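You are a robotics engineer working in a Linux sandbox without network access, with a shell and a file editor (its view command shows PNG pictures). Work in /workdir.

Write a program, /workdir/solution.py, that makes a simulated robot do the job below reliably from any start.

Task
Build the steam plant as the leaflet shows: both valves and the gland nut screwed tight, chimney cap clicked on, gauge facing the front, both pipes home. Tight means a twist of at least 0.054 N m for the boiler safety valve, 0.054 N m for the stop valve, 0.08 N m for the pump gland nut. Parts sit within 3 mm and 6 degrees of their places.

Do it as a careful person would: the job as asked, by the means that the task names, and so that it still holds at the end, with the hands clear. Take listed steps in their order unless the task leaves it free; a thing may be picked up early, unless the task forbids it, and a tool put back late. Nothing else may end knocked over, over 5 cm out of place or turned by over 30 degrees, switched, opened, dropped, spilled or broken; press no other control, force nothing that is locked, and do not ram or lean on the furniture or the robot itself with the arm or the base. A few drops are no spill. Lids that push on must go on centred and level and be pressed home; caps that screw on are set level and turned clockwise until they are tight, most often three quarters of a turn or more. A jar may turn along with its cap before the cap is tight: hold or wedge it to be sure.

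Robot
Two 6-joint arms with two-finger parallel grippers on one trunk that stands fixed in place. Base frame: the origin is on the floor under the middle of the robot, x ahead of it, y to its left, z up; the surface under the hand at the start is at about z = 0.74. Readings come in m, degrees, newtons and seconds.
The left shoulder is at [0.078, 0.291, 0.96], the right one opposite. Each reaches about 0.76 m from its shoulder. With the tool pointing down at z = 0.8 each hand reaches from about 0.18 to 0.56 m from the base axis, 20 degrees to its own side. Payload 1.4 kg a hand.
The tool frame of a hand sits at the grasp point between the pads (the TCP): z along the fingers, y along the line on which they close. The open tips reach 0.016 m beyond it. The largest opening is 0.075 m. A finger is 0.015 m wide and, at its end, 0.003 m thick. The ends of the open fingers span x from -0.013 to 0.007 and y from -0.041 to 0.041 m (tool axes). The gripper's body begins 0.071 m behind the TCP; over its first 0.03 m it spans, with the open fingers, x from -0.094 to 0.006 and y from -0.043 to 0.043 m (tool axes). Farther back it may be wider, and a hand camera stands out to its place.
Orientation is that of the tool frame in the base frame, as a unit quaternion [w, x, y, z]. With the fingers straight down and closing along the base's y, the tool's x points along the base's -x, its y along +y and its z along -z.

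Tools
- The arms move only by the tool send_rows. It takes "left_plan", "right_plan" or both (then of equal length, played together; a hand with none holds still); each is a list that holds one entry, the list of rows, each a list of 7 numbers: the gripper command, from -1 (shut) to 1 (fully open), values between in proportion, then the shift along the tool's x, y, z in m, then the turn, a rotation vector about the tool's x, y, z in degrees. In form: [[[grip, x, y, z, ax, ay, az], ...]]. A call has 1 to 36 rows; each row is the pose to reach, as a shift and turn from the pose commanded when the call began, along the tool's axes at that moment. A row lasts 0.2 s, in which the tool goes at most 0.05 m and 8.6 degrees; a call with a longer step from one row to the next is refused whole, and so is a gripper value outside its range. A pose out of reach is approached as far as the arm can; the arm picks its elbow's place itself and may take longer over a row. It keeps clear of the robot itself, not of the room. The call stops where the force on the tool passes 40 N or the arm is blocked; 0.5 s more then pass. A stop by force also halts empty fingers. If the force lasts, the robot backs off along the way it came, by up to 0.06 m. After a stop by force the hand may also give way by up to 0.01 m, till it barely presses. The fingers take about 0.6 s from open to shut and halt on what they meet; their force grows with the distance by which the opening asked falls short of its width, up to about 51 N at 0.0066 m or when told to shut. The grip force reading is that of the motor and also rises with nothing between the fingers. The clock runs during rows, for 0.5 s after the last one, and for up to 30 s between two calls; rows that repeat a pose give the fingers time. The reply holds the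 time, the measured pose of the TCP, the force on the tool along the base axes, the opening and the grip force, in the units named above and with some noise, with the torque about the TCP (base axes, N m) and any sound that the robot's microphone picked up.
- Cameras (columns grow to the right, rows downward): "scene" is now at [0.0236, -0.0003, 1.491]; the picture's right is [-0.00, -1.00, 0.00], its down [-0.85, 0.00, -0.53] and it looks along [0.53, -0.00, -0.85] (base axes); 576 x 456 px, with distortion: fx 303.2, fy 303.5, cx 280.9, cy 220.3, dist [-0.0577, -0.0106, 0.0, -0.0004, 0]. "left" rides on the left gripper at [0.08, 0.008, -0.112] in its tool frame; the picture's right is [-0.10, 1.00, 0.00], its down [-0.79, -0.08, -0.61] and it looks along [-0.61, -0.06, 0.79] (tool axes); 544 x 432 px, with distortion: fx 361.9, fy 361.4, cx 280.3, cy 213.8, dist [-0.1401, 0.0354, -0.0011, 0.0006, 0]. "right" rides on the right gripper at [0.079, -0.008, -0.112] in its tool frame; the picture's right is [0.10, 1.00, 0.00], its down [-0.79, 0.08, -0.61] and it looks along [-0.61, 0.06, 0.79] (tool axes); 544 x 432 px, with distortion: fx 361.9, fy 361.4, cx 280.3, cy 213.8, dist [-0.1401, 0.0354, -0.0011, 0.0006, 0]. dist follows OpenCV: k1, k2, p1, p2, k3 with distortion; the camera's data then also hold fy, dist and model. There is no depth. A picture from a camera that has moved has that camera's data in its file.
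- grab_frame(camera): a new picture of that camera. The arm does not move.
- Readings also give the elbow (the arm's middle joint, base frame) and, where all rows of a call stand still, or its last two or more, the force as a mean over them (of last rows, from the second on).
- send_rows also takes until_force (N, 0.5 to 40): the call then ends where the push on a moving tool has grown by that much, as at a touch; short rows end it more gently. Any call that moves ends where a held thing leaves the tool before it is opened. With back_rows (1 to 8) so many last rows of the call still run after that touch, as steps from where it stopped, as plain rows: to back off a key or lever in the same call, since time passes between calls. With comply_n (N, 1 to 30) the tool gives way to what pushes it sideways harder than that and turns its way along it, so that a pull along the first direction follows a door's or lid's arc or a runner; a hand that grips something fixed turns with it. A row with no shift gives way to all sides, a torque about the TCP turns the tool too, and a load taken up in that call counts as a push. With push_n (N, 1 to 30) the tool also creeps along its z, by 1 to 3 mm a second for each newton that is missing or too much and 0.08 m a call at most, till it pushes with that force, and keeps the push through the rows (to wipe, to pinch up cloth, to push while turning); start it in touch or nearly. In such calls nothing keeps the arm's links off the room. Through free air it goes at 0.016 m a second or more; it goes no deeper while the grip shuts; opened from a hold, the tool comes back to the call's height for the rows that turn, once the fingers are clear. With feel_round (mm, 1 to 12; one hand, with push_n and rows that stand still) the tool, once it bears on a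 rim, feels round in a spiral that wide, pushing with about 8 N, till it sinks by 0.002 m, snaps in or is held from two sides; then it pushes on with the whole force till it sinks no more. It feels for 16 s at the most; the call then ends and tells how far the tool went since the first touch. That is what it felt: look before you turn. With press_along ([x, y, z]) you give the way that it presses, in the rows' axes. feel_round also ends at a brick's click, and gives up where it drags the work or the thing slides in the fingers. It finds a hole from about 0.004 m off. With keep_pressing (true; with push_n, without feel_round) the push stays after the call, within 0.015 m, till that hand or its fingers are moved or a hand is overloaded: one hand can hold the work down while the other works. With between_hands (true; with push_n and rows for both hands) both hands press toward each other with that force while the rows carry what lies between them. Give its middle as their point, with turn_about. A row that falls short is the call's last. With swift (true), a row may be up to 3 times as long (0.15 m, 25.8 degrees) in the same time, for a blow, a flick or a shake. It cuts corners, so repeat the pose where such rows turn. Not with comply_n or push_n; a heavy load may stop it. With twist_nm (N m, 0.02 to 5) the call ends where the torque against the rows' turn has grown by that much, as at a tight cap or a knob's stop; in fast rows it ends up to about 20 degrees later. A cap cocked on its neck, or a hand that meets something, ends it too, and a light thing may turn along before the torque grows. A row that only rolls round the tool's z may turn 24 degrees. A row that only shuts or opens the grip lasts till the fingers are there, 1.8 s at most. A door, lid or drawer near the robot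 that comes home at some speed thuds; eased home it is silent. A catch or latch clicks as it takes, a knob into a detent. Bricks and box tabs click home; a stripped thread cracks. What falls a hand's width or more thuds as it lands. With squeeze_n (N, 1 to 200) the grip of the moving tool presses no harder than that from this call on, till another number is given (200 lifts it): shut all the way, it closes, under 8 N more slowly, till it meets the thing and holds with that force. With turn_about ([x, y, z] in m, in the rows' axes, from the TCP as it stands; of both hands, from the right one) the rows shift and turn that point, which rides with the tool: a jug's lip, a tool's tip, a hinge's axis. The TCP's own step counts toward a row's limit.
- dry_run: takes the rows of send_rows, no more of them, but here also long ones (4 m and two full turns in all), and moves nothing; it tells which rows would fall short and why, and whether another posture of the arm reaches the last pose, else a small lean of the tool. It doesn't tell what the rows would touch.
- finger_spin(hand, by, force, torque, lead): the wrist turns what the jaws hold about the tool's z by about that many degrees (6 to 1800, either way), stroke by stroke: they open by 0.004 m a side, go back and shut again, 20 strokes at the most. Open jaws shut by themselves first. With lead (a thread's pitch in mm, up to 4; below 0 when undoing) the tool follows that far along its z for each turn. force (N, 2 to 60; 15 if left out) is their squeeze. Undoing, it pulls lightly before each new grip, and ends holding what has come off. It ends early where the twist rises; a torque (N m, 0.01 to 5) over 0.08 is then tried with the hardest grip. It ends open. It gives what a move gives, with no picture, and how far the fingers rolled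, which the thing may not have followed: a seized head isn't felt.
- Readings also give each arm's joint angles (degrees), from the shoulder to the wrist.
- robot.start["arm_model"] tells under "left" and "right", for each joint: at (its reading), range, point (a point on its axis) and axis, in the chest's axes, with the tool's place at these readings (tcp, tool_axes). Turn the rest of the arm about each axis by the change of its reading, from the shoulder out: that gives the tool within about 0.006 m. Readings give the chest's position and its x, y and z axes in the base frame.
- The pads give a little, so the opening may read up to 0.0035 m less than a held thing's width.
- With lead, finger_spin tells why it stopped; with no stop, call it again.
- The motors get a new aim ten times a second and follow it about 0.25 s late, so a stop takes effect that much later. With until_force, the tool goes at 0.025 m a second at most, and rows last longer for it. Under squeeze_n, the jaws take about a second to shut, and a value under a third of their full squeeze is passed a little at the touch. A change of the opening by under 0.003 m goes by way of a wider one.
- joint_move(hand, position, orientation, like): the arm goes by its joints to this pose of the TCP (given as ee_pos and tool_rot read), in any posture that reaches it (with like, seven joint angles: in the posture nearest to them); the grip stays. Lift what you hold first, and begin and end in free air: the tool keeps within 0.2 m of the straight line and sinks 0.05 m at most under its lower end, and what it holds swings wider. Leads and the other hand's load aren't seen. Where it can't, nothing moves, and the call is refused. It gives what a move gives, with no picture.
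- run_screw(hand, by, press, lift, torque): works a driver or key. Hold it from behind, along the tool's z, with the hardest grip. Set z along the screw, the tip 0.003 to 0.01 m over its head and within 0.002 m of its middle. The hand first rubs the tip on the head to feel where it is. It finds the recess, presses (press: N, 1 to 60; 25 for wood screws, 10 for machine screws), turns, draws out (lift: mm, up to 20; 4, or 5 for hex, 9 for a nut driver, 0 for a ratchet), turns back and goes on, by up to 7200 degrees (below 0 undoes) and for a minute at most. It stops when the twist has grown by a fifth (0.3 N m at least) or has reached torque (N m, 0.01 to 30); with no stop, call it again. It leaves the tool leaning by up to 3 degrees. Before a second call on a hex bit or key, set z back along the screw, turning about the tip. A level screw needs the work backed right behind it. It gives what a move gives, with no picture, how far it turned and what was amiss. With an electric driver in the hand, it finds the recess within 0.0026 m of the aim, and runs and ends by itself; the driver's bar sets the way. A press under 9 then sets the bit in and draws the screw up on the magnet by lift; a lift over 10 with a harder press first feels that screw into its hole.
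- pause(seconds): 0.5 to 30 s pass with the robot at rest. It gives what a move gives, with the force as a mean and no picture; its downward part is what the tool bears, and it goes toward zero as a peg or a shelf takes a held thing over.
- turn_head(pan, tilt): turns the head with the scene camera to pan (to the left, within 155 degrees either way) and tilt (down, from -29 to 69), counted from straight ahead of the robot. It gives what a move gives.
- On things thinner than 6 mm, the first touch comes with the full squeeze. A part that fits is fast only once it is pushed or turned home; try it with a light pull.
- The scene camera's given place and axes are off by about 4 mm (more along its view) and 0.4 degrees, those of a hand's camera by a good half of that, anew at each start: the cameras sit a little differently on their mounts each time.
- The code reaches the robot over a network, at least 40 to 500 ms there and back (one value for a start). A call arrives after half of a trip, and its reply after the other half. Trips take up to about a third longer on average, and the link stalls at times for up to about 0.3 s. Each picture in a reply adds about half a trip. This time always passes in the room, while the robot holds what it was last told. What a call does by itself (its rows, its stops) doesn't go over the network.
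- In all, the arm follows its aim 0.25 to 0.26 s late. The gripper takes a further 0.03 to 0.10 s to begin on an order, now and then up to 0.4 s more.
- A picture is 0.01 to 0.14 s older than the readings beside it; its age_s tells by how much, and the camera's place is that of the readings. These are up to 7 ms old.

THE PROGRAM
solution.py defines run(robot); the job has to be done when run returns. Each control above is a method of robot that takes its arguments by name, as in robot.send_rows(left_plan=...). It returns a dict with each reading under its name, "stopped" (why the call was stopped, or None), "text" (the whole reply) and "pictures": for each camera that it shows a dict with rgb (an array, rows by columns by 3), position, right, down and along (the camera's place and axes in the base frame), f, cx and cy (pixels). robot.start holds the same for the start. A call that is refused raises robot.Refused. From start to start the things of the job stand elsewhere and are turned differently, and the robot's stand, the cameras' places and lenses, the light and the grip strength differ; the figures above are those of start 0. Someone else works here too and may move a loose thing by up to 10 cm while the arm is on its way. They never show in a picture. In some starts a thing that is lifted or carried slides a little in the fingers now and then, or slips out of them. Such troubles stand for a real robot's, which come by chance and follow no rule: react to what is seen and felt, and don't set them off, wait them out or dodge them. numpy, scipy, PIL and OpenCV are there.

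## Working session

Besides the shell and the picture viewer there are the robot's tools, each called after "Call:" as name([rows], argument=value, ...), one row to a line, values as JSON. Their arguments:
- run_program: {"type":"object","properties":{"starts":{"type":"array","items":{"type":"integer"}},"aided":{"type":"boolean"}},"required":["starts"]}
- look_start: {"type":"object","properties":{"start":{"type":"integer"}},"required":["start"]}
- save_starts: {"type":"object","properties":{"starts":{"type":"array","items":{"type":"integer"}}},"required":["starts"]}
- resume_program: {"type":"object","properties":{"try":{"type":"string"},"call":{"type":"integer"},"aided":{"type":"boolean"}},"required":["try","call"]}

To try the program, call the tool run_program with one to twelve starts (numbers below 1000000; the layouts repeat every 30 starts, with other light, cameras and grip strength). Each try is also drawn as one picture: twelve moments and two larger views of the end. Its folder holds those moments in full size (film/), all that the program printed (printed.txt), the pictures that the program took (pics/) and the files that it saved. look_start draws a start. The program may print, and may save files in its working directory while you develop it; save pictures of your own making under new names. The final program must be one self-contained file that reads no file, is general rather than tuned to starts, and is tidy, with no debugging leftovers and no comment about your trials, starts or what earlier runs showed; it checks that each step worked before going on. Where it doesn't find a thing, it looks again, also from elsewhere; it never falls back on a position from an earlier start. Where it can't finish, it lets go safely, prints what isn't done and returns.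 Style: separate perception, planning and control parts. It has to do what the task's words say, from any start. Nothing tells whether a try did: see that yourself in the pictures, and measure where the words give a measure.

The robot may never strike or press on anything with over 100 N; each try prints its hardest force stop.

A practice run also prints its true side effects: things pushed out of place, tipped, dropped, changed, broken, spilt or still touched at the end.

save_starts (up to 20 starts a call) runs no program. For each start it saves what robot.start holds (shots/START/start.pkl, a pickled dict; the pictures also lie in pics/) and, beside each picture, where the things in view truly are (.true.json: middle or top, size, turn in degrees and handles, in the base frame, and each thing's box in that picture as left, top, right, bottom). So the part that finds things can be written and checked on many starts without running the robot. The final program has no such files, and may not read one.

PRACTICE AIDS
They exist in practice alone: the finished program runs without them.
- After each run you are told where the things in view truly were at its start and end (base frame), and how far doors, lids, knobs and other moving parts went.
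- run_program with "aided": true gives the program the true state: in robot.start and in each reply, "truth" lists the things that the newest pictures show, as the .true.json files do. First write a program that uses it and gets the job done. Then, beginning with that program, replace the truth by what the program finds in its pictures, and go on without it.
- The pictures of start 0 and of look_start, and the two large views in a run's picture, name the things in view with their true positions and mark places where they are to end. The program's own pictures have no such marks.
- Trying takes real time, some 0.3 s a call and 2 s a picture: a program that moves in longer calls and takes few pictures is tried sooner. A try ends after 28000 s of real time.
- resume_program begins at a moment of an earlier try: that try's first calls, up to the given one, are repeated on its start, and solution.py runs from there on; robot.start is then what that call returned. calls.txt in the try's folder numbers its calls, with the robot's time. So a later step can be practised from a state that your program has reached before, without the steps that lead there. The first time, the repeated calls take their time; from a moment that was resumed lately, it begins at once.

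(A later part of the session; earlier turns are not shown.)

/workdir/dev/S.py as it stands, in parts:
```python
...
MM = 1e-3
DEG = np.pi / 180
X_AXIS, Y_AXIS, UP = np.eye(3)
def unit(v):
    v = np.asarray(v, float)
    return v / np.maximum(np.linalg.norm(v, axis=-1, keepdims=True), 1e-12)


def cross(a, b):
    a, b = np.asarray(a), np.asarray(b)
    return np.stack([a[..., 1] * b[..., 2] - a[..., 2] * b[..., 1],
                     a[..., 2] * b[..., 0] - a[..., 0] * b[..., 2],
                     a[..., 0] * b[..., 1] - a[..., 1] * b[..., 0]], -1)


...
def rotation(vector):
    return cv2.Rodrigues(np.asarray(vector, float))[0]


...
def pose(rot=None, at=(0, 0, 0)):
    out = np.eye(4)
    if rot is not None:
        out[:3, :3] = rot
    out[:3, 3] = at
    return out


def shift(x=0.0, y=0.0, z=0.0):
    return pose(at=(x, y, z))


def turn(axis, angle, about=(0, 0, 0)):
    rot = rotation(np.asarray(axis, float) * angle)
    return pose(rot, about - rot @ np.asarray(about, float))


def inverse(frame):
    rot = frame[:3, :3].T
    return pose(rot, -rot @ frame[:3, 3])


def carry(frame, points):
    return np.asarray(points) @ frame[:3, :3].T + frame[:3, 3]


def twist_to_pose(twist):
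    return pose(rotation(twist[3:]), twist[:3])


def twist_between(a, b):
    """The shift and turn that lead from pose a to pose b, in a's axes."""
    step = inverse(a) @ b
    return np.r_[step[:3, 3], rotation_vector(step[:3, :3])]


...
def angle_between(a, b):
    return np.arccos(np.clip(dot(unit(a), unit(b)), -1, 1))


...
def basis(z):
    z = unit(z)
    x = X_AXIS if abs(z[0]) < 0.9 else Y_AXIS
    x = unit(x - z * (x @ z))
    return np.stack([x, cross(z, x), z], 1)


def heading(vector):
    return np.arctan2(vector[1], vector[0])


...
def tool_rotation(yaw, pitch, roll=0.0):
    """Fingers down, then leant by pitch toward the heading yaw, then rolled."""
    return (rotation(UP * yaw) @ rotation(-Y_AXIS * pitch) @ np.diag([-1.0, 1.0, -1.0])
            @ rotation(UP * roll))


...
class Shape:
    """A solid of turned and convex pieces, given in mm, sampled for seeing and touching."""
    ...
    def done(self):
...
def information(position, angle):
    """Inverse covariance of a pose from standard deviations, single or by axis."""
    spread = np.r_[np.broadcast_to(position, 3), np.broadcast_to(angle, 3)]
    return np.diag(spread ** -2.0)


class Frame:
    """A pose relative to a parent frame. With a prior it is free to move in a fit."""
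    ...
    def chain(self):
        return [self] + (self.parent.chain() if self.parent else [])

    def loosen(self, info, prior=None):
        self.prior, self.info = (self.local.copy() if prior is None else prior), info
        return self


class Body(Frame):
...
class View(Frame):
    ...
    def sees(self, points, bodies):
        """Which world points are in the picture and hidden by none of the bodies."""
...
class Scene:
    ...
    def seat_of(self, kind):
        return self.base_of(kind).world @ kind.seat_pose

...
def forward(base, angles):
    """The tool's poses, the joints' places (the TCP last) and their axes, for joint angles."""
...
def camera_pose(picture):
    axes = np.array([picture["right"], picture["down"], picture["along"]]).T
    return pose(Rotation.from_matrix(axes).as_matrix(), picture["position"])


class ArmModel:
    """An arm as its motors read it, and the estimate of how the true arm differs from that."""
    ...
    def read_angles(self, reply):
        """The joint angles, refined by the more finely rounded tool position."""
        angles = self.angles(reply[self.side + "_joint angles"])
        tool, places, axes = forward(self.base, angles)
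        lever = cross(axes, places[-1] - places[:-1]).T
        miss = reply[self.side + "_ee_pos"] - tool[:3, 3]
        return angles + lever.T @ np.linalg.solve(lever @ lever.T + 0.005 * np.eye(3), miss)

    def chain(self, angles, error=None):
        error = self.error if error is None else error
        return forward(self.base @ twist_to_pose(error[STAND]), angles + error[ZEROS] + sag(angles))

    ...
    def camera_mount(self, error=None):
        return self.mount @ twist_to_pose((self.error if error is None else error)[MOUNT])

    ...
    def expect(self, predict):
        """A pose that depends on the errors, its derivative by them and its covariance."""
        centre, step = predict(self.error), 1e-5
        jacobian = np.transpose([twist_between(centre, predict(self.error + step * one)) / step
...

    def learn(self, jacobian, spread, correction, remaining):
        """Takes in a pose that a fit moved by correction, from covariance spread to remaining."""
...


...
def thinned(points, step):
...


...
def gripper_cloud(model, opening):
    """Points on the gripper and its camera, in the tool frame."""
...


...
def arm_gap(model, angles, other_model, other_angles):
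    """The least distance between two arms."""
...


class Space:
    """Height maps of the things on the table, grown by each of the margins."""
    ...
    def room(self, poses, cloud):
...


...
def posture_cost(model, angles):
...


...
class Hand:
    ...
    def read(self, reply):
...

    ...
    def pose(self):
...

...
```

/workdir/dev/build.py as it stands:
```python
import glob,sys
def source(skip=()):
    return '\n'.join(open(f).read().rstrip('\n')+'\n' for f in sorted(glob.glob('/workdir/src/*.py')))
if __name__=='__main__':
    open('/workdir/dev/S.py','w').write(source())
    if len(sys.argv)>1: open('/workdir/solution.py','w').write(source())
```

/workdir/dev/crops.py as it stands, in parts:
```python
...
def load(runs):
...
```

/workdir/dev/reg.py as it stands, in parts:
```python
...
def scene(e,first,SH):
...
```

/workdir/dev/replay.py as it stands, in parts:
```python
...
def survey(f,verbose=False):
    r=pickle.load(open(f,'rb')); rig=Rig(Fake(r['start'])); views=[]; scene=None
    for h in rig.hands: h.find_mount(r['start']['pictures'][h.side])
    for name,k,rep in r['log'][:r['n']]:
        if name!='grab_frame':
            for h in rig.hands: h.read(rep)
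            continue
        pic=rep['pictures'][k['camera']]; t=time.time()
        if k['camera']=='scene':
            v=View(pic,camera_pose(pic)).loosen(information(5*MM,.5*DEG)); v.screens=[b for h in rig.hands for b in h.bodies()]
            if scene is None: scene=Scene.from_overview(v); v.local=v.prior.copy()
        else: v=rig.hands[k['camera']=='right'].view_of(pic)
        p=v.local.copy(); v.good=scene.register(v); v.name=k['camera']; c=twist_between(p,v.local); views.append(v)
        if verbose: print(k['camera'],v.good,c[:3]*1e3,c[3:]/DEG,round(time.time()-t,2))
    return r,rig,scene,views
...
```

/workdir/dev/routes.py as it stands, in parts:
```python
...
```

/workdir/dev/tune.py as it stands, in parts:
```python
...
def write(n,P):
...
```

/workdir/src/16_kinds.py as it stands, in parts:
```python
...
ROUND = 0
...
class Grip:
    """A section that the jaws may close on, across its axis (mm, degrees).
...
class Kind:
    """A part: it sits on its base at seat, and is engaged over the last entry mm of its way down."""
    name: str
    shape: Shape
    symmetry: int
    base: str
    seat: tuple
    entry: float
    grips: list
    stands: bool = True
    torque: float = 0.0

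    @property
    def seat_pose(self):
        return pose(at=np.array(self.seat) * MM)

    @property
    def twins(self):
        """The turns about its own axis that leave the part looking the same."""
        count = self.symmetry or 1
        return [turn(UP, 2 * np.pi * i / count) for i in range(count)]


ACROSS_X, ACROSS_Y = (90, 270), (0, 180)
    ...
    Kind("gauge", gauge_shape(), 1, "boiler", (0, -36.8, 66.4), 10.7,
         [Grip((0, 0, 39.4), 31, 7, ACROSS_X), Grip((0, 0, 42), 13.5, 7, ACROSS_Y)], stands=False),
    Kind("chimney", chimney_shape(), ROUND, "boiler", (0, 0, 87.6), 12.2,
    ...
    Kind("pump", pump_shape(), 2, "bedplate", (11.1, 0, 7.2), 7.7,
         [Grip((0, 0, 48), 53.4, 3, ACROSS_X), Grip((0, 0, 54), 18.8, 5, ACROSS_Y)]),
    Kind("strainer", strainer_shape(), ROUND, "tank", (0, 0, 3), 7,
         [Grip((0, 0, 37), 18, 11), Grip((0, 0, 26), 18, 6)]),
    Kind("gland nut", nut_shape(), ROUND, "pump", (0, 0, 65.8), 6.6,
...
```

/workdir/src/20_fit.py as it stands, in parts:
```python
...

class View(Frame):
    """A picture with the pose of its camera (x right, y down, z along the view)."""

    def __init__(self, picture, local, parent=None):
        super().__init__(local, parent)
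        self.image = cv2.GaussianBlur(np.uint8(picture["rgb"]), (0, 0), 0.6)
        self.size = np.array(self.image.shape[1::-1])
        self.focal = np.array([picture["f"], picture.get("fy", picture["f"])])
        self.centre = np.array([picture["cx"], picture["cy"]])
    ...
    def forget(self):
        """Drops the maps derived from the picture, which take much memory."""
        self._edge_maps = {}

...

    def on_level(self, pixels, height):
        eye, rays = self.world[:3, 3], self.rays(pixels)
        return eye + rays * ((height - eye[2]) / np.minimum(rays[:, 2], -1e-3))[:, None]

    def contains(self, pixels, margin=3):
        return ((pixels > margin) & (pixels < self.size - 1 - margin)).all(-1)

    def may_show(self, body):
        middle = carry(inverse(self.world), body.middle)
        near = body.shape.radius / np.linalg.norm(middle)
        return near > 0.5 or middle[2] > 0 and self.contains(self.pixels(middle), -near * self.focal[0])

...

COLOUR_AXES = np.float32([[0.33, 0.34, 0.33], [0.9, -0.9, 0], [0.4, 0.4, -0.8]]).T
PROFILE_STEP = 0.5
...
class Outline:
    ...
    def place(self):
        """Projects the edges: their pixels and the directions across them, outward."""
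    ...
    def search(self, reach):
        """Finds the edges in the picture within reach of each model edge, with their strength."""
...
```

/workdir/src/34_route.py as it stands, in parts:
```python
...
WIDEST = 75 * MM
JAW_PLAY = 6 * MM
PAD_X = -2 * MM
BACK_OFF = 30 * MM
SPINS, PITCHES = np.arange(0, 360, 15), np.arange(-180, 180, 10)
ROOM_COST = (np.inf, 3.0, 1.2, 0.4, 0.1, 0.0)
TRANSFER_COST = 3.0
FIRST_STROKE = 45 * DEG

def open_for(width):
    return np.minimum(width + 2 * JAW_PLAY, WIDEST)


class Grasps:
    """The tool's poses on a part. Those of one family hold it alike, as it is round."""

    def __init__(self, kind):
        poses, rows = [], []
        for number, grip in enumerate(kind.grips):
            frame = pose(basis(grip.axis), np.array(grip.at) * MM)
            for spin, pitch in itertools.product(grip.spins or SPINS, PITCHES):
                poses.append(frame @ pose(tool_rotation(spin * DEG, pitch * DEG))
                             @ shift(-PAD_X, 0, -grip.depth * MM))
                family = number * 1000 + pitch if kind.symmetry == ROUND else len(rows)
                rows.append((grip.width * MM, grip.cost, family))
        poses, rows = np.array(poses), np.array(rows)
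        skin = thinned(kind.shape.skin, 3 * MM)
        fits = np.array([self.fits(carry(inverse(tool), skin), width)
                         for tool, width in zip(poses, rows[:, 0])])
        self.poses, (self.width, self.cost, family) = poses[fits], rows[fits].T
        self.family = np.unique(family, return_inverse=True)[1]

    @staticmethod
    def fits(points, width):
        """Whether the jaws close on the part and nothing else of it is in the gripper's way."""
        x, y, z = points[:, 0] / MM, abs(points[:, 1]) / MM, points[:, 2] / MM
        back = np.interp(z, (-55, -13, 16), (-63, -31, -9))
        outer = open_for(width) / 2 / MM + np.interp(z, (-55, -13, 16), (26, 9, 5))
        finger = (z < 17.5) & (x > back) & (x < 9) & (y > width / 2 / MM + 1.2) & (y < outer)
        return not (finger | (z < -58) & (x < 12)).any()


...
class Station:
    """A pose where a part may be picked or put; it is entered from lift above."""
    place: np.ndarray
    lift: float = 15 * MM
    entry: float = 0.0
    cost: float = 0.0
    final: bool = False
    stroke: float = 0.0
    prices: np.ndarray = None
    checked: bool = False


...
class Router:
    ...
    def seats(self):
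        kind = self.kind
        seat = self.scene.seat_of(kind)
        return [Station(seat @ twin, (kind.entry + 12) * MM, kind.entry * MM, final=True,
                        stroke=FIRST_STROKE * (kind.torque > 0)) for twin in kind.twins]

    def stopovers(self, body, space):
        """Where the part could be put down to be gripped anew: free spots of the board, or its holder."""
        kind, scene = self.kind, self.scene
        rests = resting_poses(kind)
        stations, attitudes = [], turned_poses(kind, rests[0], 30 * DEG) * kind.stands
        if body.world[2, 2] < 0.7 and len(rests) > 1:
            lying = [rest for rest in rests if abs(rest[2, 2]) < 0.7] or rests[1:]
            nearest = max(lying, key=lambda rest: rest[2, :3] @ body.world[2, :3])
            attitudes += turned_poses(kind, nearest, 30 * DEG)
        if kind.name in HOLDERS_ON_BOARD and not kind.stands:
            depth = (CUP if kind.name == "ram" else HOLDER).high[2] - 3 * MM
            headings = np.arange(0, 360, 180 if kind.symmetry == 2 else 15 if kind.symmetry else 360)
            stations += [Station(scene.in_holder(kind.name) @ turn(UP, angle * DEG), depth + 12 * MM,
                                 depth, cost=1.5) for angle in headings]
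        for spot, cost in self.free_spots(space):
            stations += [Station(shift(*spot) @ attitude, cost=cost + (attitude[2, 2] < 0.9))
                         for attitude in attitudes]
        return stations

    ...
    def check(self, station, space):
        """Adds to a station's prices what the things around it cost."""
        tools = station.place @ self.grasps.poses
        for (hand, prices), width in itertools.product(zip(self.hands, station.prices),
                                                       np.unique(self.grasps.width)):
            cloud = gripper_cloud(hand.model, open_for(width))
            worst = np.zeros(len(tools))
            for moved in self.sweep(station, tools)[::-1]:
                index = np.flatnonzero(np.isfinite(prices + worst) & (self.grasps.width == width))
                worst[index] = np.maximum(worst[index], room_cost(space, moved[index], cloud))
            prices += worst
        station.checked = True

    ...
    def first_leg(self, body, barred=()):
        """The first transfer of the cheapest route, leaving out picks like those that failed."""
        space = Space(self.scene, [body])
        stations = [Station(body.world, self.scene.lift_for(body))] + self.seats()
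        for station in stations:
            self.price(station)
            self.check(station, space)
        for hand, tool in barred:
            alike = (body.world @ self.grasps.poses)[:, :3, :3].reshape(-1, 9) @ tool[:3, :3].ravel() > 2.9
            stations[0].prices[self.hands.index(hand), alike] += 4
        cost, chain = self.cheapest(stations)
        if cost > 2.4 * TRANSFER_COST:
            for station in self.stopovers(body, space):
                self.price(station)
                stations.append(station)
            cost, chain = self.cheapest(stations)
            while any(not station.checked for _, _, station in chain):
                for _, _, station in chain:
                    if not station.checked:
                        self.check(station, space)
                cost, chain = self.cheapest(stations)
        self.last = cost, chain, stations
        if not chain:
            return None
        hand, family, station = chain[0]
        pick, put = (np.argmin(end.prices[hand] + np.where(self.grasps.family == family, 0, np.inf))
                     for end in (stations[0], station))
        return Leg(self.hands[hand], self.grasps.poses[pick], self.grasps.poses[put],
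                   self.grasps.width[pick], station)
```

View /tmp/a.png

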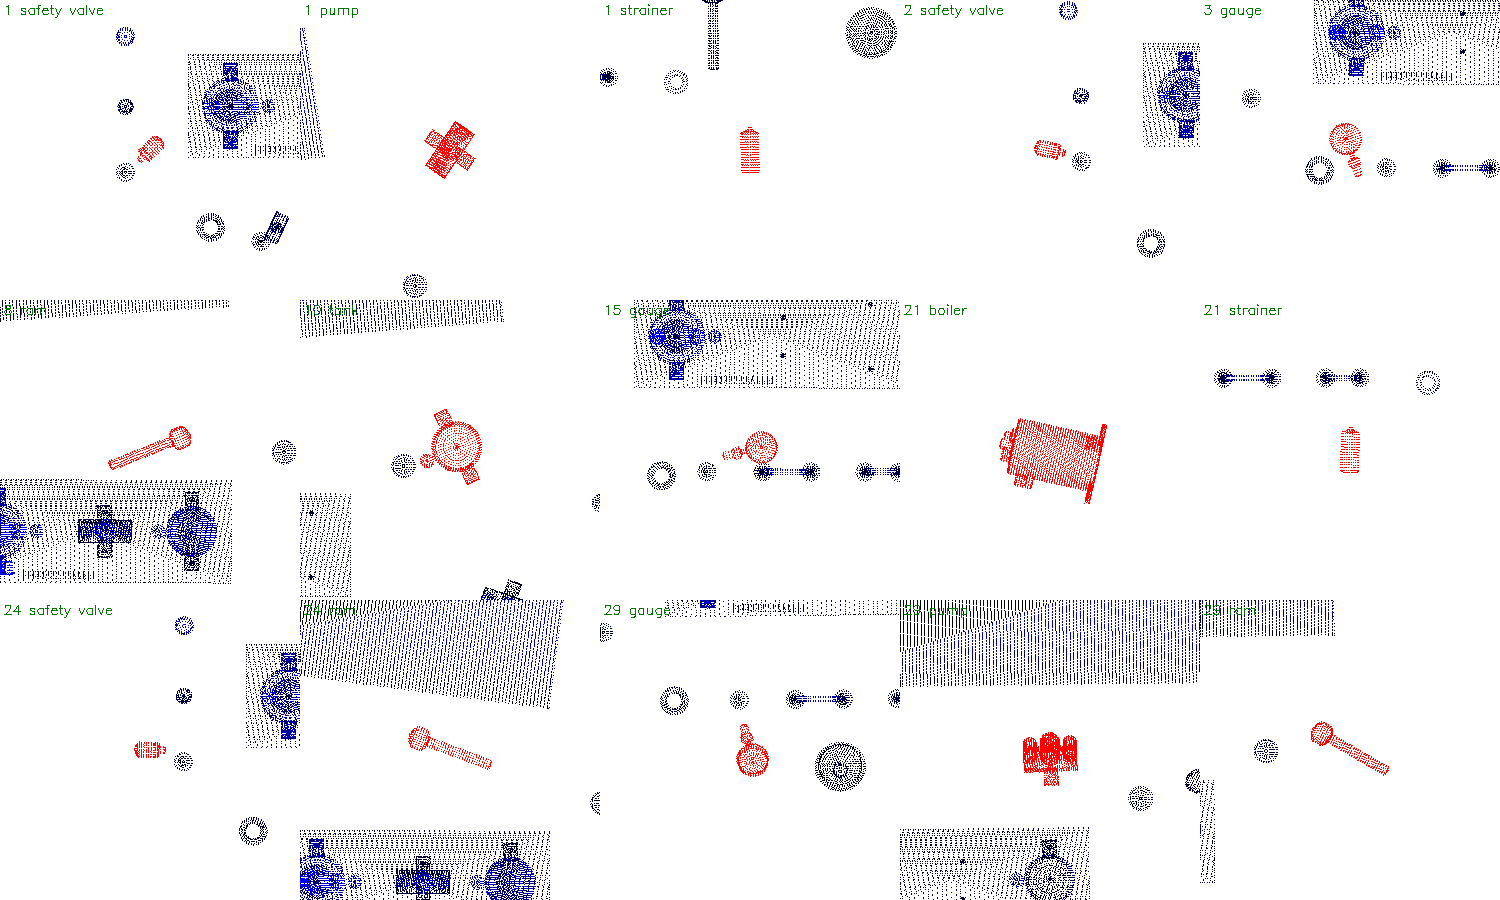

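```bash
cd /workdir; python3 - <<'E'
import re
def sub(f,a,b,n=1):
    s=open(f).read(); assert a in s,(f,a); open(f,'w').write(s.replace(a,b,n))
# Camera / View split
s=open('src/20_fit.py').read()
i=s.index('class View(Frame):'); j=s.index('COLOUR_AXES = ')
old=s[i:j]
def method(name):
    m=re.search(r'    def %s\(.*?(?=\n    def |\n\n\n|\Z)'%name,old,re.S); return m.group(0).rstrip('\n')+'\n'
cam='''class Camera(Frame):
    """A lens with its pose (x right, y down, z along the view) and the robot's parts before it."""

    def __init__(self, picture, local, parent=None):
        super().__init__(local, parent)
        self.size = np.array(picture["rgb"].shape[1::-1])
        self.focal = np.array([picture["f"], picture.get("fy", picture["f"])])
        self.centre = np.array([picture["cx"], picture["cy"]])
        self.lens = np.array(picture.get("dist", np.zeros(5)), float)
        self.screens = []

'''+'\n'.join(method(n) for n in('pixels','project','rays','on_level','contains','may_show','sees'))
view='''

class View(Camera):
    """A camera with the picture that it took."""

    def __init__(self, picture, local, parent=None):
        super().__init__(picture, local, parent)
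        self.image = cv2.GaussianBlur(np.uint8(picture["rgb"]), (0, 0), 0.6)
        self.grain = abs(np.diff(np.float32(self.image[::3]), axis=1)).clip(max=4).mean() + 0.3
        self.learn = lambda before, correction, after: None
        self.forget()

'''+'\n'.join(method(n) for n in('forget','sample','edge_maps'))+'\n\n'
open('src/20_fit.py','w').write(s[:i]+cam+view+s[j:])

sub('src/16_kinds.py','''    stands: bool = True
    torque: float = 0.0
''','''    stands: bool = True
    torque: float = 0.0
    shy: float = 0.0
    play: float = 6.0
''')
sub('src/16_kinds.py','''    """A part: it sits on its base at seat, and is engaged over the last entry mm of its way down."""''',
'''    """A part: it sits on its base at seat, and is engaged over the last entry mm of its way down.

    In a narrow place the jaws let go of it shy mm above the seat, and open by only play mm."""''')
sub('src/16_kinds.py','''         [Grip((0, 0, 39.4), 31, 7, ACROSS_X), Grip((0, 0, 42), 13.5, 7, ACROSS_Y)], stands=False),''',
'''         [Grip((0, 0, 39.4), 31, 7, ACROSS_X), Grip((0, 0, 42), 13.5, 7, ACROSS_Y),
          Grip((0, 0, 39.4), 31, 10, axis=(0, 1, 0), cost=1.5), Grip((0, 0, 15), 11.6, 10, cost=2.5)],
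         stands=False),''')
sub('src/16_kinds.py','''Grip((0, 0, 54), 18.8, 5, ACROSS_Y)]),''','''Grip((0, 0, 54), 18.8, 5, ACROSS_Y),
          Grip((20, 0, 52), 13.4, 10, cost=2.5), Grip((-20, 0, 52), 13.4, 10, cost=2.5)]),''')
sub('src/16_kinds.py','''[Grip((0, 0, 37), 18, 11), Grip((0, 0, 26), 18, 6)]),''','''[Grip((0, 0, 37), 18, 10), Grip((0, 0, 26), 18, 6)], shy=4, play=3),''')
sub('src/34_route.py','''JAW_PLAY = 6 * MM
''','''JAW_PLAY = 6 * MM
SHALLOWEST = 13
''')
sub('src/34_route.py','''def open_for(width):
    return np.minimum(width + 2 * JAW_PLAY, WIDEST)''','''def open_for(width, play=JAW_PLAY):
    return np.minimum(width + 2 * play, WIDEST)''')
s=open('src/34_route.py').read()
i=s.index('    def __init__(self, kind):\n        poses, rows'); j=s.index('    @staticmethod\n    def fits')
s=s[:i]+'''    def __init__(self, kind):
        poses, rows, families = [], [], {}
        skin = thinned(kind.shape.skin, 3 * MM)
        for grip in kind.grips:
            frame = pose(basis(grip.axis), np.array(grip.at) * MM)
            depths = np.linspace(grip.depth, SHALLOWEST, 3 if grip.depth < 9 else 2)
            for spin, pitch, depth in itertools.product(grip.spins or SPINS, PITCHES, depths):
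                tool = frame @ pose(tool_rotation(spin * DEG, pitch * DEG)) @ shift(-PAD_X, 0, -depth * MM)
                if self.fits(carry(inverse(tool), skin), grip.width * MM):
                    key = (id(grip), pitch, depth, spin * (kind.symmetry != ROUND))
                    poses.append(tool)
                    rows.append((grip.width * MM, grip.cost + 0.2 * (depth - grip.depth),
                                 families.setdefault(key, len(families))))
        self.poses, (self.width, self.cost, self.family) = np.array(poses), np.array(rows).T

'''+s[j:]
open('src/34_route.py','w').write(s)
sub('src/34_route.py','''    stroke: float = 0.0
''','''    stroke: float = 0.0
    play: float = JAW_PLAY
''')
sub('src/34_route.py','''        seat = self.scene.seat_of(kind)
        return [Station(seat @ twin, (kind.entry + 12) * MM, kind.entry * MM, final=True,
                        stroke=FIRST_STROKE * (kind.torque > 0)) for twin in kind.twins]''',
'''        seat, entry = self.scene.seat_of(kind) @ shift(z=kind.shy * MM), (kind.entry - kind.shy) * MM
        return [Station(seat @ twin, entry + HOVER, entry, final=True, play=kind.play * MM,
                        stroke=FIRST_STROKE * (kind.torque > 0)) for twin in kind.twins]''')
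sub('src/34_route.py','depth + 12 * MM,','depth + HOVER,')
sub('src/34_route.py','BACK_OFF = 30 * MM\n','BACK_OFF = 30 * MM\nHOVER = 14 * MM\n')
sub('src/34_route.py','gripper_cloud(hand.model, open_for(width))','gripper_cloud(hand.model, open_for(width, station.play))')
sub('src/34_route.py','''        space = Space(self.scene, [body])
''','''        space = Space(self.scene, [body])
        if self.kind.symmetry == ROUND:
            body.local = levelled(body.local)
''')
sub('src/34_route.py','''class Grasps:''','''def levelled(place):
    """A round part's pose, spun about its axis till its y is level."""
    return place @ turn(UP, heading(place[2, :2]))


class Grasps:''')
E
python3 dev/build.py; cd dev; (python3 routes.py 1 2 3 8 10 12 > /tmp/r1.txt &) ; python3 routes.py 15 21 24 29 9 20 > /tmp/r2.txt; sleep 8; cat /tmp/r1.txt /tmp/r2.txt | tr '|' '\n' | grep -E "bed|NONE|[0-9][LR][sh] |strainer|s$" | tr '\n' '|' | sed 's/s|\([0-9]* bed\)/s\n\1/g'
```

```text
1 bed [ 0.58 -0.02]: | safety valve 12Ls 6L50@-30 | pump 12Rs 4R30@0 | strainer NONE[[0, 17], [0, 0]] | ram 10Rs 6R40@30 | narrow pipe 4R18@34 6s
2 bed [0.52 0.07]: | boiler 12Ls 7Ls 4L10@45 | strainer NONE[[459, 758], [0, 0]] | narrow pipe 4R25@55 5s
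3 bed [ 0.51 -0.03]: | gauge NONE[[0, 0], [176, 124]] | strainer 7R10@15 | narrow pipe 4R18@34 4s
8 bed [0.52 0.17]: | pump 7Rs 4L0@-84 | strainer 10Rs 7L10@-15 | ram 12Ls 6L50@-15 | narrow pipe 4L15@-0 5s
10 bed [0.57 0.17]: | boiler 8Ls 4L20@45 | strainer NONE[[0, 208], [0, 0]] | narrow pipe 4L15@-0 4s
12 bed [0.47 0.06]: | strainer 7R10@104 | narrow pipe 3L15@-1 4s
15 bed [0.48 0.02]: | gauge 20Rs 12Rh 4L10@-0 | strainer 7R10@-15 | narrow pipe 4R18@34 6s
21 bed [0.51 0.12]: | boiler 12Ls 5L50@-15 | tank 8Rs 4L20@-75 | strainer NONE[[10, 10], [0, 0]] | ram 10Rs 6R50@45 | narrow pipe 4L15@0 6s
24 bed [0.47 0.07]: | strainer 10Rs 7R10@-45 | ram NONE[[0, 0], [172, 141]] | narrow pipe 3L15@-0 4s
29 bed [0.52 0.12]: | boiler 8Ls 3L0@3 | gauge 14Lh 4L10@-89 | pump NONE[[0, 1], [16, 23]] | strainer NONE[[592, 738], [0, 0]] | ram 11Rs 6R40@46 | narrow pipe 4L15@1 7s
9 bed [0.46 0.07]: | strainer 7R10@45 | narrow pipe 3L15@-0 4s
20 bed [ 0.62 -0.03]: | boiler 9Ls 5L40@-0 | gauge 10Lh 5L40@-0 | tank 9Rs 4R30@45 | strainer NONE[[548, 505], [0, 0]] | ram 10Rs 6R40@30 | narrow pipe 4R36@36 5s|
```

```bash
cd /workdir; cat > src/36_sight.py <<'E'

# =============================================================================
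# Planning: where to look from
# =============================================================================

LINK = Shape(20 * MM, 20 * MM).rod(WHITE, 42, -40, 300).done()
SIGHT = unit([0, -0.14, 1])
GAZES = np.array([tool_rotation(*np.array(angles) * DEG) for angles in itertools.product(
    range(-60, 61, 15), range(-20, 71, 10), range(-90, 91, 30))])
DISTANCES = (0.19, 0.22, 0.26, 0.31, 0.38, 0.46)
ARM_GAP = 25 * MM


def gripper_bodies(tool, opening):
    bodies = [Body("palm", PALM, np.eye(4), tool)]
    for side in (1, -1):
        place = shift(y=side * opening / 2)
        bodies += [Body("finger", FINGERS[side], place, tool),
                   Body("slider", SLIDERS[side], place, tool)]
    return bodies


def arm_bodies(model, angles, opening):
    """The gripper, its camera and the long links."""
    tool, places, _ = model.chain(angles)
    links = [Body("link", LINK, pose(basis(b - a), a)) for a, b in zip(places[1:3], places[2:4])]
    return gripper_bodies(Frame(tool), opening) + links + [Body("camera", CAMERA, tool @ model.mount)]


def viewpoints(model, target):
    """Motor angles and camera poses from which a hand's camera looks at a point."""
    rots = rotation(UP * heading(target - model.base[:3, 3])) @ GAZES
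    tools = np.tile(np.eye(4), (len(DISTANCES), len(rots), 1, 1))
    tools[..., :3, :3] = rots
    tools[..., :3, 3] = [target - rots @ carry(model.mount, SIGHT * distance) for distance in DISTANCES]
    tools = tools.reshape(-1, 4, 4)
    return model.solve(tools), tools


def plan_view(space, hand, marks, hiding, other_model, other_path, eyes=(), slope=30 * DEG):
    """Motor angles for a hand to see the marks from, across the other eyes' sight, or None."""
    model, target = hand.model, marks.mean(0)
    angles, tools = viewpoints(model, target)
    sights = (tools @ model.mount)[:, :3, 3] - target
    cost = (0.5 * posture_cost(model, angles) + 12 * np.linalg.norm(sights, axis=1)
            + ((np.arcsin(unit(sights)[:, 2]) - slope) / (25 * DEG)) ** 2
            + 0.3 * abs(angles - hand.angles).max(1))
    for eye in eyes:
        cost += 0.6 / (np.sin(angle_between(sights, eye - target)) ** 2 + 0.02)
    order = np.argsort(cost)[:min(np.isfinite(cost).sum(), 900)]
    for other_angles in other_path:
        order = order[arm_gap(model, angles[order], other_model, other_angles) > ARM_GAP + 10 * MM]
    order = order[space.room(tools[order], gripper_cloud(model, WIDEST)) > 11 * MM]
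    best, least = None, np.inf
    for i in order[:60]:
        if cost[i] < least:
            camera = Camera(hand.optics, tools[i] @ model.mount)
            seen = camera.sees(marks, hiding + gripper_bodies(Frame(tools[i]), WIDEST)).mean()
            if seen > 0.2 and cost[i] + 6 * (1 - seen) < least:
                best, least = angles[i], cost[i] + 6 * (1 - seen)
    return best
E
cat > src/40_hand.py <<'E'

# =============================================================================
# Control: one arm
# =============================================================================

ROW_SHIFT, ROW_TURN, MOST_ROWS = 45 * MM, 8 * DEG, 36
STIFFNESS = np.array([80.0, 80, 80, 10, 10, 10])
MOST_LEAD = np.array([2, 3.5, 3.5, 7, 5, 4]) * DEG
POSE_SCATTER = np.diag(np.r_[np.full(3, 0.6 * MM), np.full(3, 0.15 * DEG)] ** 2)


class Trouble(Exception):
    """A step did not go as planned."""


def straight(start, goal, step=5 * MM):
    """Poses along a straight line, without the first."""
    twist = twist_between(start, goal)
    count = int(max(np.linalg.norm(twist[:3]) / step, np.linalg.norm(twist[3:]) / (4 * DEG))) + 1
    return np.array([start @ twist_to_pose(twist * (i + 1) / count) for i in range(count)])


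class Hand:
    """Moves one arm and keeps track of its aim, its true pose and its load."""

    def __init__(self, rig, side):
        self.rig, self.side = rig, side
        self.model = ArmModel(side, rig.robot.start)
        self.optics = rig.robot.start["pictures"][side]
        self.frame = Frame(np.eye(4))
        self.correction = np.eye(4)
        self.load = None
        self.asked = WIDEST
        self.read(rig.robot.start)
        self.aim = self.angles

    def read(self, reply):
        self.angles = self.model.read_angles(reply)
        self.opening = reply[self.side + "_finger_gap"]
        self.force = np.array(reply.get(self.side + "_mean force",
                                        reply[self.side + "_contact_force"]))
        self.frame.local = self.correction @ self.model.tool(self.angles)

    @property
    def pose(self):
        return self.frame.local

    @property
    def lead(self):
        """How far the aims are ahead of the joints, which friction and load hold back."""
        return np.clip(self.aim - self.angles, -MOST_LEAD, MOST_LEAD)

    def solve(self, poses):
        return self.model.solve(inverse(self.correction) @ poses)

    def anchor(self, view):
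        """Takes the tool's pose from a picture that its camera has just taken."""
        self.frame.local = view.tool.world
        self.correction = self.pose @ inverse(self.model.tool(self.angles))

    def bodies(self):
        return arm_bodies(self.model, self.angles, self.opening)

    def cloud(self, opening=None):
        """Points on the gripper and its load, in the tool frame."""
        points = gripper_cloud(self.model, max(self.opening, opening or 0))
        if self.load:
            points = np.vstack([points, carry(self.load.local, thinned(self.load.shape.skin, 5 * MM))])
        return points

    def send(self, aims, opening=None, **options):
        """Plays motor angles as rows, one a row."""
        self.asked = self.asked if opening is None else float(np.clip(opening, 0, WIDEST))
        for first in range(0, len(aims), MOST_ROWS):
            batch = np.asarray(aims[first:first + MOST_ROWS])
            origin = forward(self.model.base, self.aim)[0]
            rows = [[2 * self.asked / WIDEST - 1,
                     *(twist_between(origin, tool) / [1, 1, 1, DEG, DEG, DEG]).tolist()]
                    for tool in forward(self.model.base, batch)[0]]
            reply = self.rig.call("send_rows", **{self.side + "_plan": [rows]}, **options)
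            self.aim = self.angles if reply["stopped"] else batch[-1]
            if reply["stopped"]:
                break
        return reply

    def paced(self, path, pace):
        """Rows along a path of motor angles, eased in and out, at a share of the top speed."""
        path = np.vstack([self.aim, path])
        fine = np.vstack([path[:1]] + [np.linspace(a, b, int(abs(b - a).max() / (2 * DEG)) + 2)[1:]
                                       for a, b in zip(path, path[1:])])
        tools = forward(self.model.base, fine)[0]
        shifts = np.linalg.norm(np.diff(tools[:, :3, 3], axis=0), axis=1)
        turns = np.arccos(np.clip(((tools[1:, :3, :3] * tools[:-1, :3, :3]).sum((1, 2)) - 1) / 2, -1, 1))
        cost = np.r_[0, np.cumsum(np.maximum(shifts / ROW_SHIFT, turns / ROW_TURN) + 1e-9)] / pace
        speeds = np.ones(int(cost[-1] + 2))
        speeds[[0, -1]] = 0.5
        marks = np.cumsum(speeds) * cost[-1] / speeds.sum()
        return np.transpose([np.interp(marks, cost, joint) for joint in fine.T])

    def follow(self, path, pace=1.0, opening=None, **options):
        path = np.clip(path, self.model.low - [0, 0, 8 * DEG, 0, 0, 0], self.model.high)
        reply = self.send(self.paced(path, pace), opening, **options)
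        if reply["stopped"] and not options:
            raise Trouble(f"the {self.side} arm was stopped: {reply['stopped']}")
        return reply

    def travel(self, path, pace=1.0, opening=None):
        """A move through free air, after which the aim is tied to the readings anew."""
        self.correction = np.eye(4)
        self.follow(path, pace, opening)
        self.aim = self.aim + 0.3 * (self.angles - self.aim)

    def move(self, goal, pace=0.4, opening=None, lead=None):
        """A straight move, aimed beyond the goal by as much as the joints now lag."""
        lead = self.lead if lead is None else lead
        self.follow(self.solve(straight(self.pose, goal)) + lead, pace, opening)

    def settle(self, goal, within, point=(0, 0, 0), tries=4):
        """Corrects the aim till a point that rides with the tool is level with its goal and near it."""
        for _ in range(tries):
            miss = carry(self.pose, point) - carry(goal, point)
            if np.linalg.norm(miss * [1, 1, 0.5]) < within:
                break
            self.move(goal)

    def grip(self, opening, squeeze=200):
        self.send([self.aim], opening, squeeze_n=squeeze)

    def yielding(self, force, point=(0, 0, 0)):
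        """By how much the aims must lead the joints for a point of the tool to exert a force."""
        tool, places, axes = forward(self.model.base, self.angles)
        return cross(axes, carry(tool, point) - places[:-1]) @ force / STIFFNESS

    def look(self):
        """A picture from the hand's camera, placed by the readings."""
        picture = self.rig.call("grab_frame", camera=self.side)["pictures"][self.side]
        return self.view_of(picture)

    def view_of(self, picture):
        place, jacobian, spread = self.model.expect(lambda error: self.model.camera(self.angles, error))
        view = View(picture, place).loosen(np.linalg.inv(spread + POSE_SCATTER))
        view.learn = lambda *outcome: self.model.learn(jacobian, *outcome)
        view.tool = Frame(inverse(self.model.camera_mount()), view)
        view.screens = gripper_bodies(view.tool, self.opening) + self.rig.other(self).bodies()
        return view

    def find_mount(self):
        """Measures how the camera sits on the gripper, from the outline of the open fingers."""
        tool = Frame(np.eye(4))
        mount, jacobian, before = self.model.expect(self.model.camera_mount)
        view = View(self.optics, mount, tool).loosen(np.linalg.inv(before))
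        bodies = gripper_bodies(tool, self.opening)
        pairs = [(view, body) for body in bodies if body.name == "finger"]
        _, (after,) = fit(pairs, [view], bodies, (8, 5, 3, 2, 1, 0.7))
        self.model.learn(jacobian, before, twist_between(mount, view.local), after)


class Rig:
    """The link to the robot."""

    def __init__(self, robot):
        self.robot = robot
        self.hands = [Hand(self, side) for side in ("left", "right")]
        self.text = ""

    def other(self, hand):
        return self.hands[hand is self.hands[0]]

    def call(self, name, **arguments):
        try:
            reply = getattr(self.robot, name)(**arguments)
        except self.robot.Refused as refusal:
            raise Trouble(f"{name} was refused: {refusal}") from refusal
        if "left_ee_pos" in reply:
            self.text = reply["text"]
            for hand in self.hands:
                hand.read(reply)
        return reply

    def overview(self, pan, tilt):
        """A picture from the head camera."""
        self.call("turn_head", pan=pan, tilt=tilt)
        picture = self.call("grab_frame", camera="scene")["pictures"]["scene"]
        view = View(picture, camera_pose(picture)).loosen(information(5 * MM, 0.5 * DEG))
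        view.screens = [body for hand in self.hands for body in hand.bodies()]
        return view
E
sed -i "s/h.find_mount(r\['start'\]\['pictures'\]\[h.side\])/h.find_mount()/" dev/replay.py
python3 - <<'E'
import pickle
r=pickle.load(open('/workdir/runs/010_start9/rec.pkl','rb'))
print(r['start']['arm_model']['left']['range'])
for n,k,rep in r['log'][:4]: print(n,str(k)[:100],rep['text'][:900])
print(r['truth']['gas burner'])
E
head -c 600 runs/010_start9/calls.txt; ls runs/010_start9
```

```text
[[-148.0, 173.0], [-88.0, 118.0], [0.0, 0.0], [2.0, 175.0], [-88.0, 88.0], [2.0, 178.0], [-118.0, 118.0]]
send_rows {'left_plan': [[[-1.0, -0.009165795702353319, 0.018901878663439425, 0.0003378326248861807, 0.1773836 t: 2.6
left_ee_pos: [0.2226, 0.4987, 1.0183]
left_tool_rot: [0.073, -0.419, 0.904, 0.04]
left_contact_force: [0.3, 1.3, 2.8]
left_torque: [-0.01, 0.0, -0.02]
left_finger_gap: 0.0
left_grip_force: 43.5
left_joint angles: [-50.2, -1.9, 0.0, 96.8, 75.6, 90.6, -0.5]
left_elbow: [0.067, 0.309, 1.224]
right_ee_pos: [0.3192, -0.0931, 0.9638]
right_tool_rot: [-0.002, -0.002, 1.0, 0.003]
right_contact_force: [0.1, 0.7, 0.4]
right_torque: [0.01, 0.01, -0.02]
right_finger_gap: 0.075
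right_grip_force: 0.0
right_joint angles: [34.2, 21.1, 0.0, 83.2, 75.7, 89.7, 33.9]
right_elbow: [0.1549, -0.235, 1.206]
left joints allow a turn about the tool's z of: [120.0, -120.0]
chest position: [0.0, -0.0001, 0.96]
chest axes: [[1.0, 0.0, 0.0], [0.0, 1.0, 0.0], [0.0, 0.0, 1.0]]
head pan, tilt: [-3.1, 63.2]
send_rows {'right_plan': [[[-1.0, -0.009978051744975902, -0.018612749032459908, -0.003093787358473099, -0.1891 t: 5.7
left_ee_pos: [0.2216, 0.4993, 1.0182]
left_tool_rot: [0.072, -0.421, 0.903, 0.04]
left_contact_force: [1.1, 0.5, 0.1]
left_torque: [-0.02, -0.03, 0.05]
left_finger_gap: 0.0
left_grip_force: 43.9
left_joint angles: [-50.5, -1.9, 0.0, 96.8, 75.6, 90.6, -0.5]
left_elbow: [0.067, 0.309, 1.224]
right_ee_pos: [0.2222, -0.5012, 1.0186]
right_tool_rot: [0.073, 0.421, 0.903, -0.043]
right_contact_force: [-0.3, 1.0, -0.6]
right_torque: [-0.02, 0.01, -0.04]
right_finger_gap: 0.0
right_grip_force: 40.8
right_joint angles: [-50.5, -1.7, 0.0, 96.5, 75.5, 90.8, -0.6]
right_elbow: [0.0681, -0.3088, 1.2242]
right joints allow a turn about the tool's z of: [120.0, -120.0]
chest position: [0.0, -0.0001, 0.96]
chest axes: [[1.0, 0.0, 0.0], [0.0, 1.0, 0.0], [0.0, 0.0, 1.0]]
head pan, tilt: [-3.1, 63.2]
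turn_head {'pan': 0, 'tilt': 54} t: 7.0
left_ee_pos: [0.2216, 0.4993, 1.0182]
left_tool_rot: [0.072, -0.422, 0.903, 0.04]
left_contact_force: [-0.2, 0.9, 0.6]
left_torque: [0.01, -0.01, 0.0]
left_finger_gap: 0.0
left_grip_force: 43.7
left_joint angles: [-50.5, -1.9, 0.0, 96.8, 75.6, 90.6, -0.5]
left_elbow: [0.067, 0.309, 1.224]
right_ee_pos: [0.2219, -0.5011, 1.0186]
right_tool_rot: [0.072, 0.421, 0.903, -0.043]
right_contact_force: [0.2, 0.0, -0.3]
right_torque: [-0.01, -0.02, -0.01]
right_finger_gap: 0.0
right_grip_force: 41.3
right_joint angles: [-50.5, -1.7, 0.0, 96.6, 75.5, 90.9, -0.6]
right_elbow: [0.0681, -0.3088, 1.2242]
chest position: [0.0, -0.0001, 0.96]
chest axes: [[1.0, 0.0, 0.0], [0.0, 1.0, 0.0], [0.0, 0.0, 1.0]]
head pan, tilt: [-0.1, 53.9]
grab_frame {'camera': 'scene'} taken
{'name': 'gas burner', 'centre': [0.373, -0.049, 0.758], 'size': [0.034, 0.034, 0.018], 'yaw': -176.0, 'tilt': 0, 'foot_top_z': [0.749, 0.767]}
1 2.6 s send_rows
2 5.7 s send_rows
3 7.0 s turn_head
4 7.2 s grab_frame
5 10.0 s send_rows
6 10.2 s grab_frame
7 12.1 s send_rows
8 12.2 s grab_frame
9 14.4 s send_rows
10 14.6 s grab_frame
11 17.7 s send_rows
12 18.0 s grab_frame
13 20.2 s send_rows
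14 20.4 s grab_frame
15 23.4 s send_rows
16 23.6 s grab_frame
17 26.8 s send_rows
18 27.0 s grab_frame
19 29.0 s send_rows
20 31.7 s send_rows
21 31.9 s grab_frame
22 33.7 s send_rows
23 33.9 s grab_frame
24 35.9 s send_rows
25 36.1 s grab_frame
26 39.4 s send_rows
27 39.5 s grab_frame
28 41.8 s send_rows
29 42.0 s grab_frame
30 45.0 s send_rows
calls.txt
film
film.png
pics
printed.txt
rec.pkl
solution.py
```

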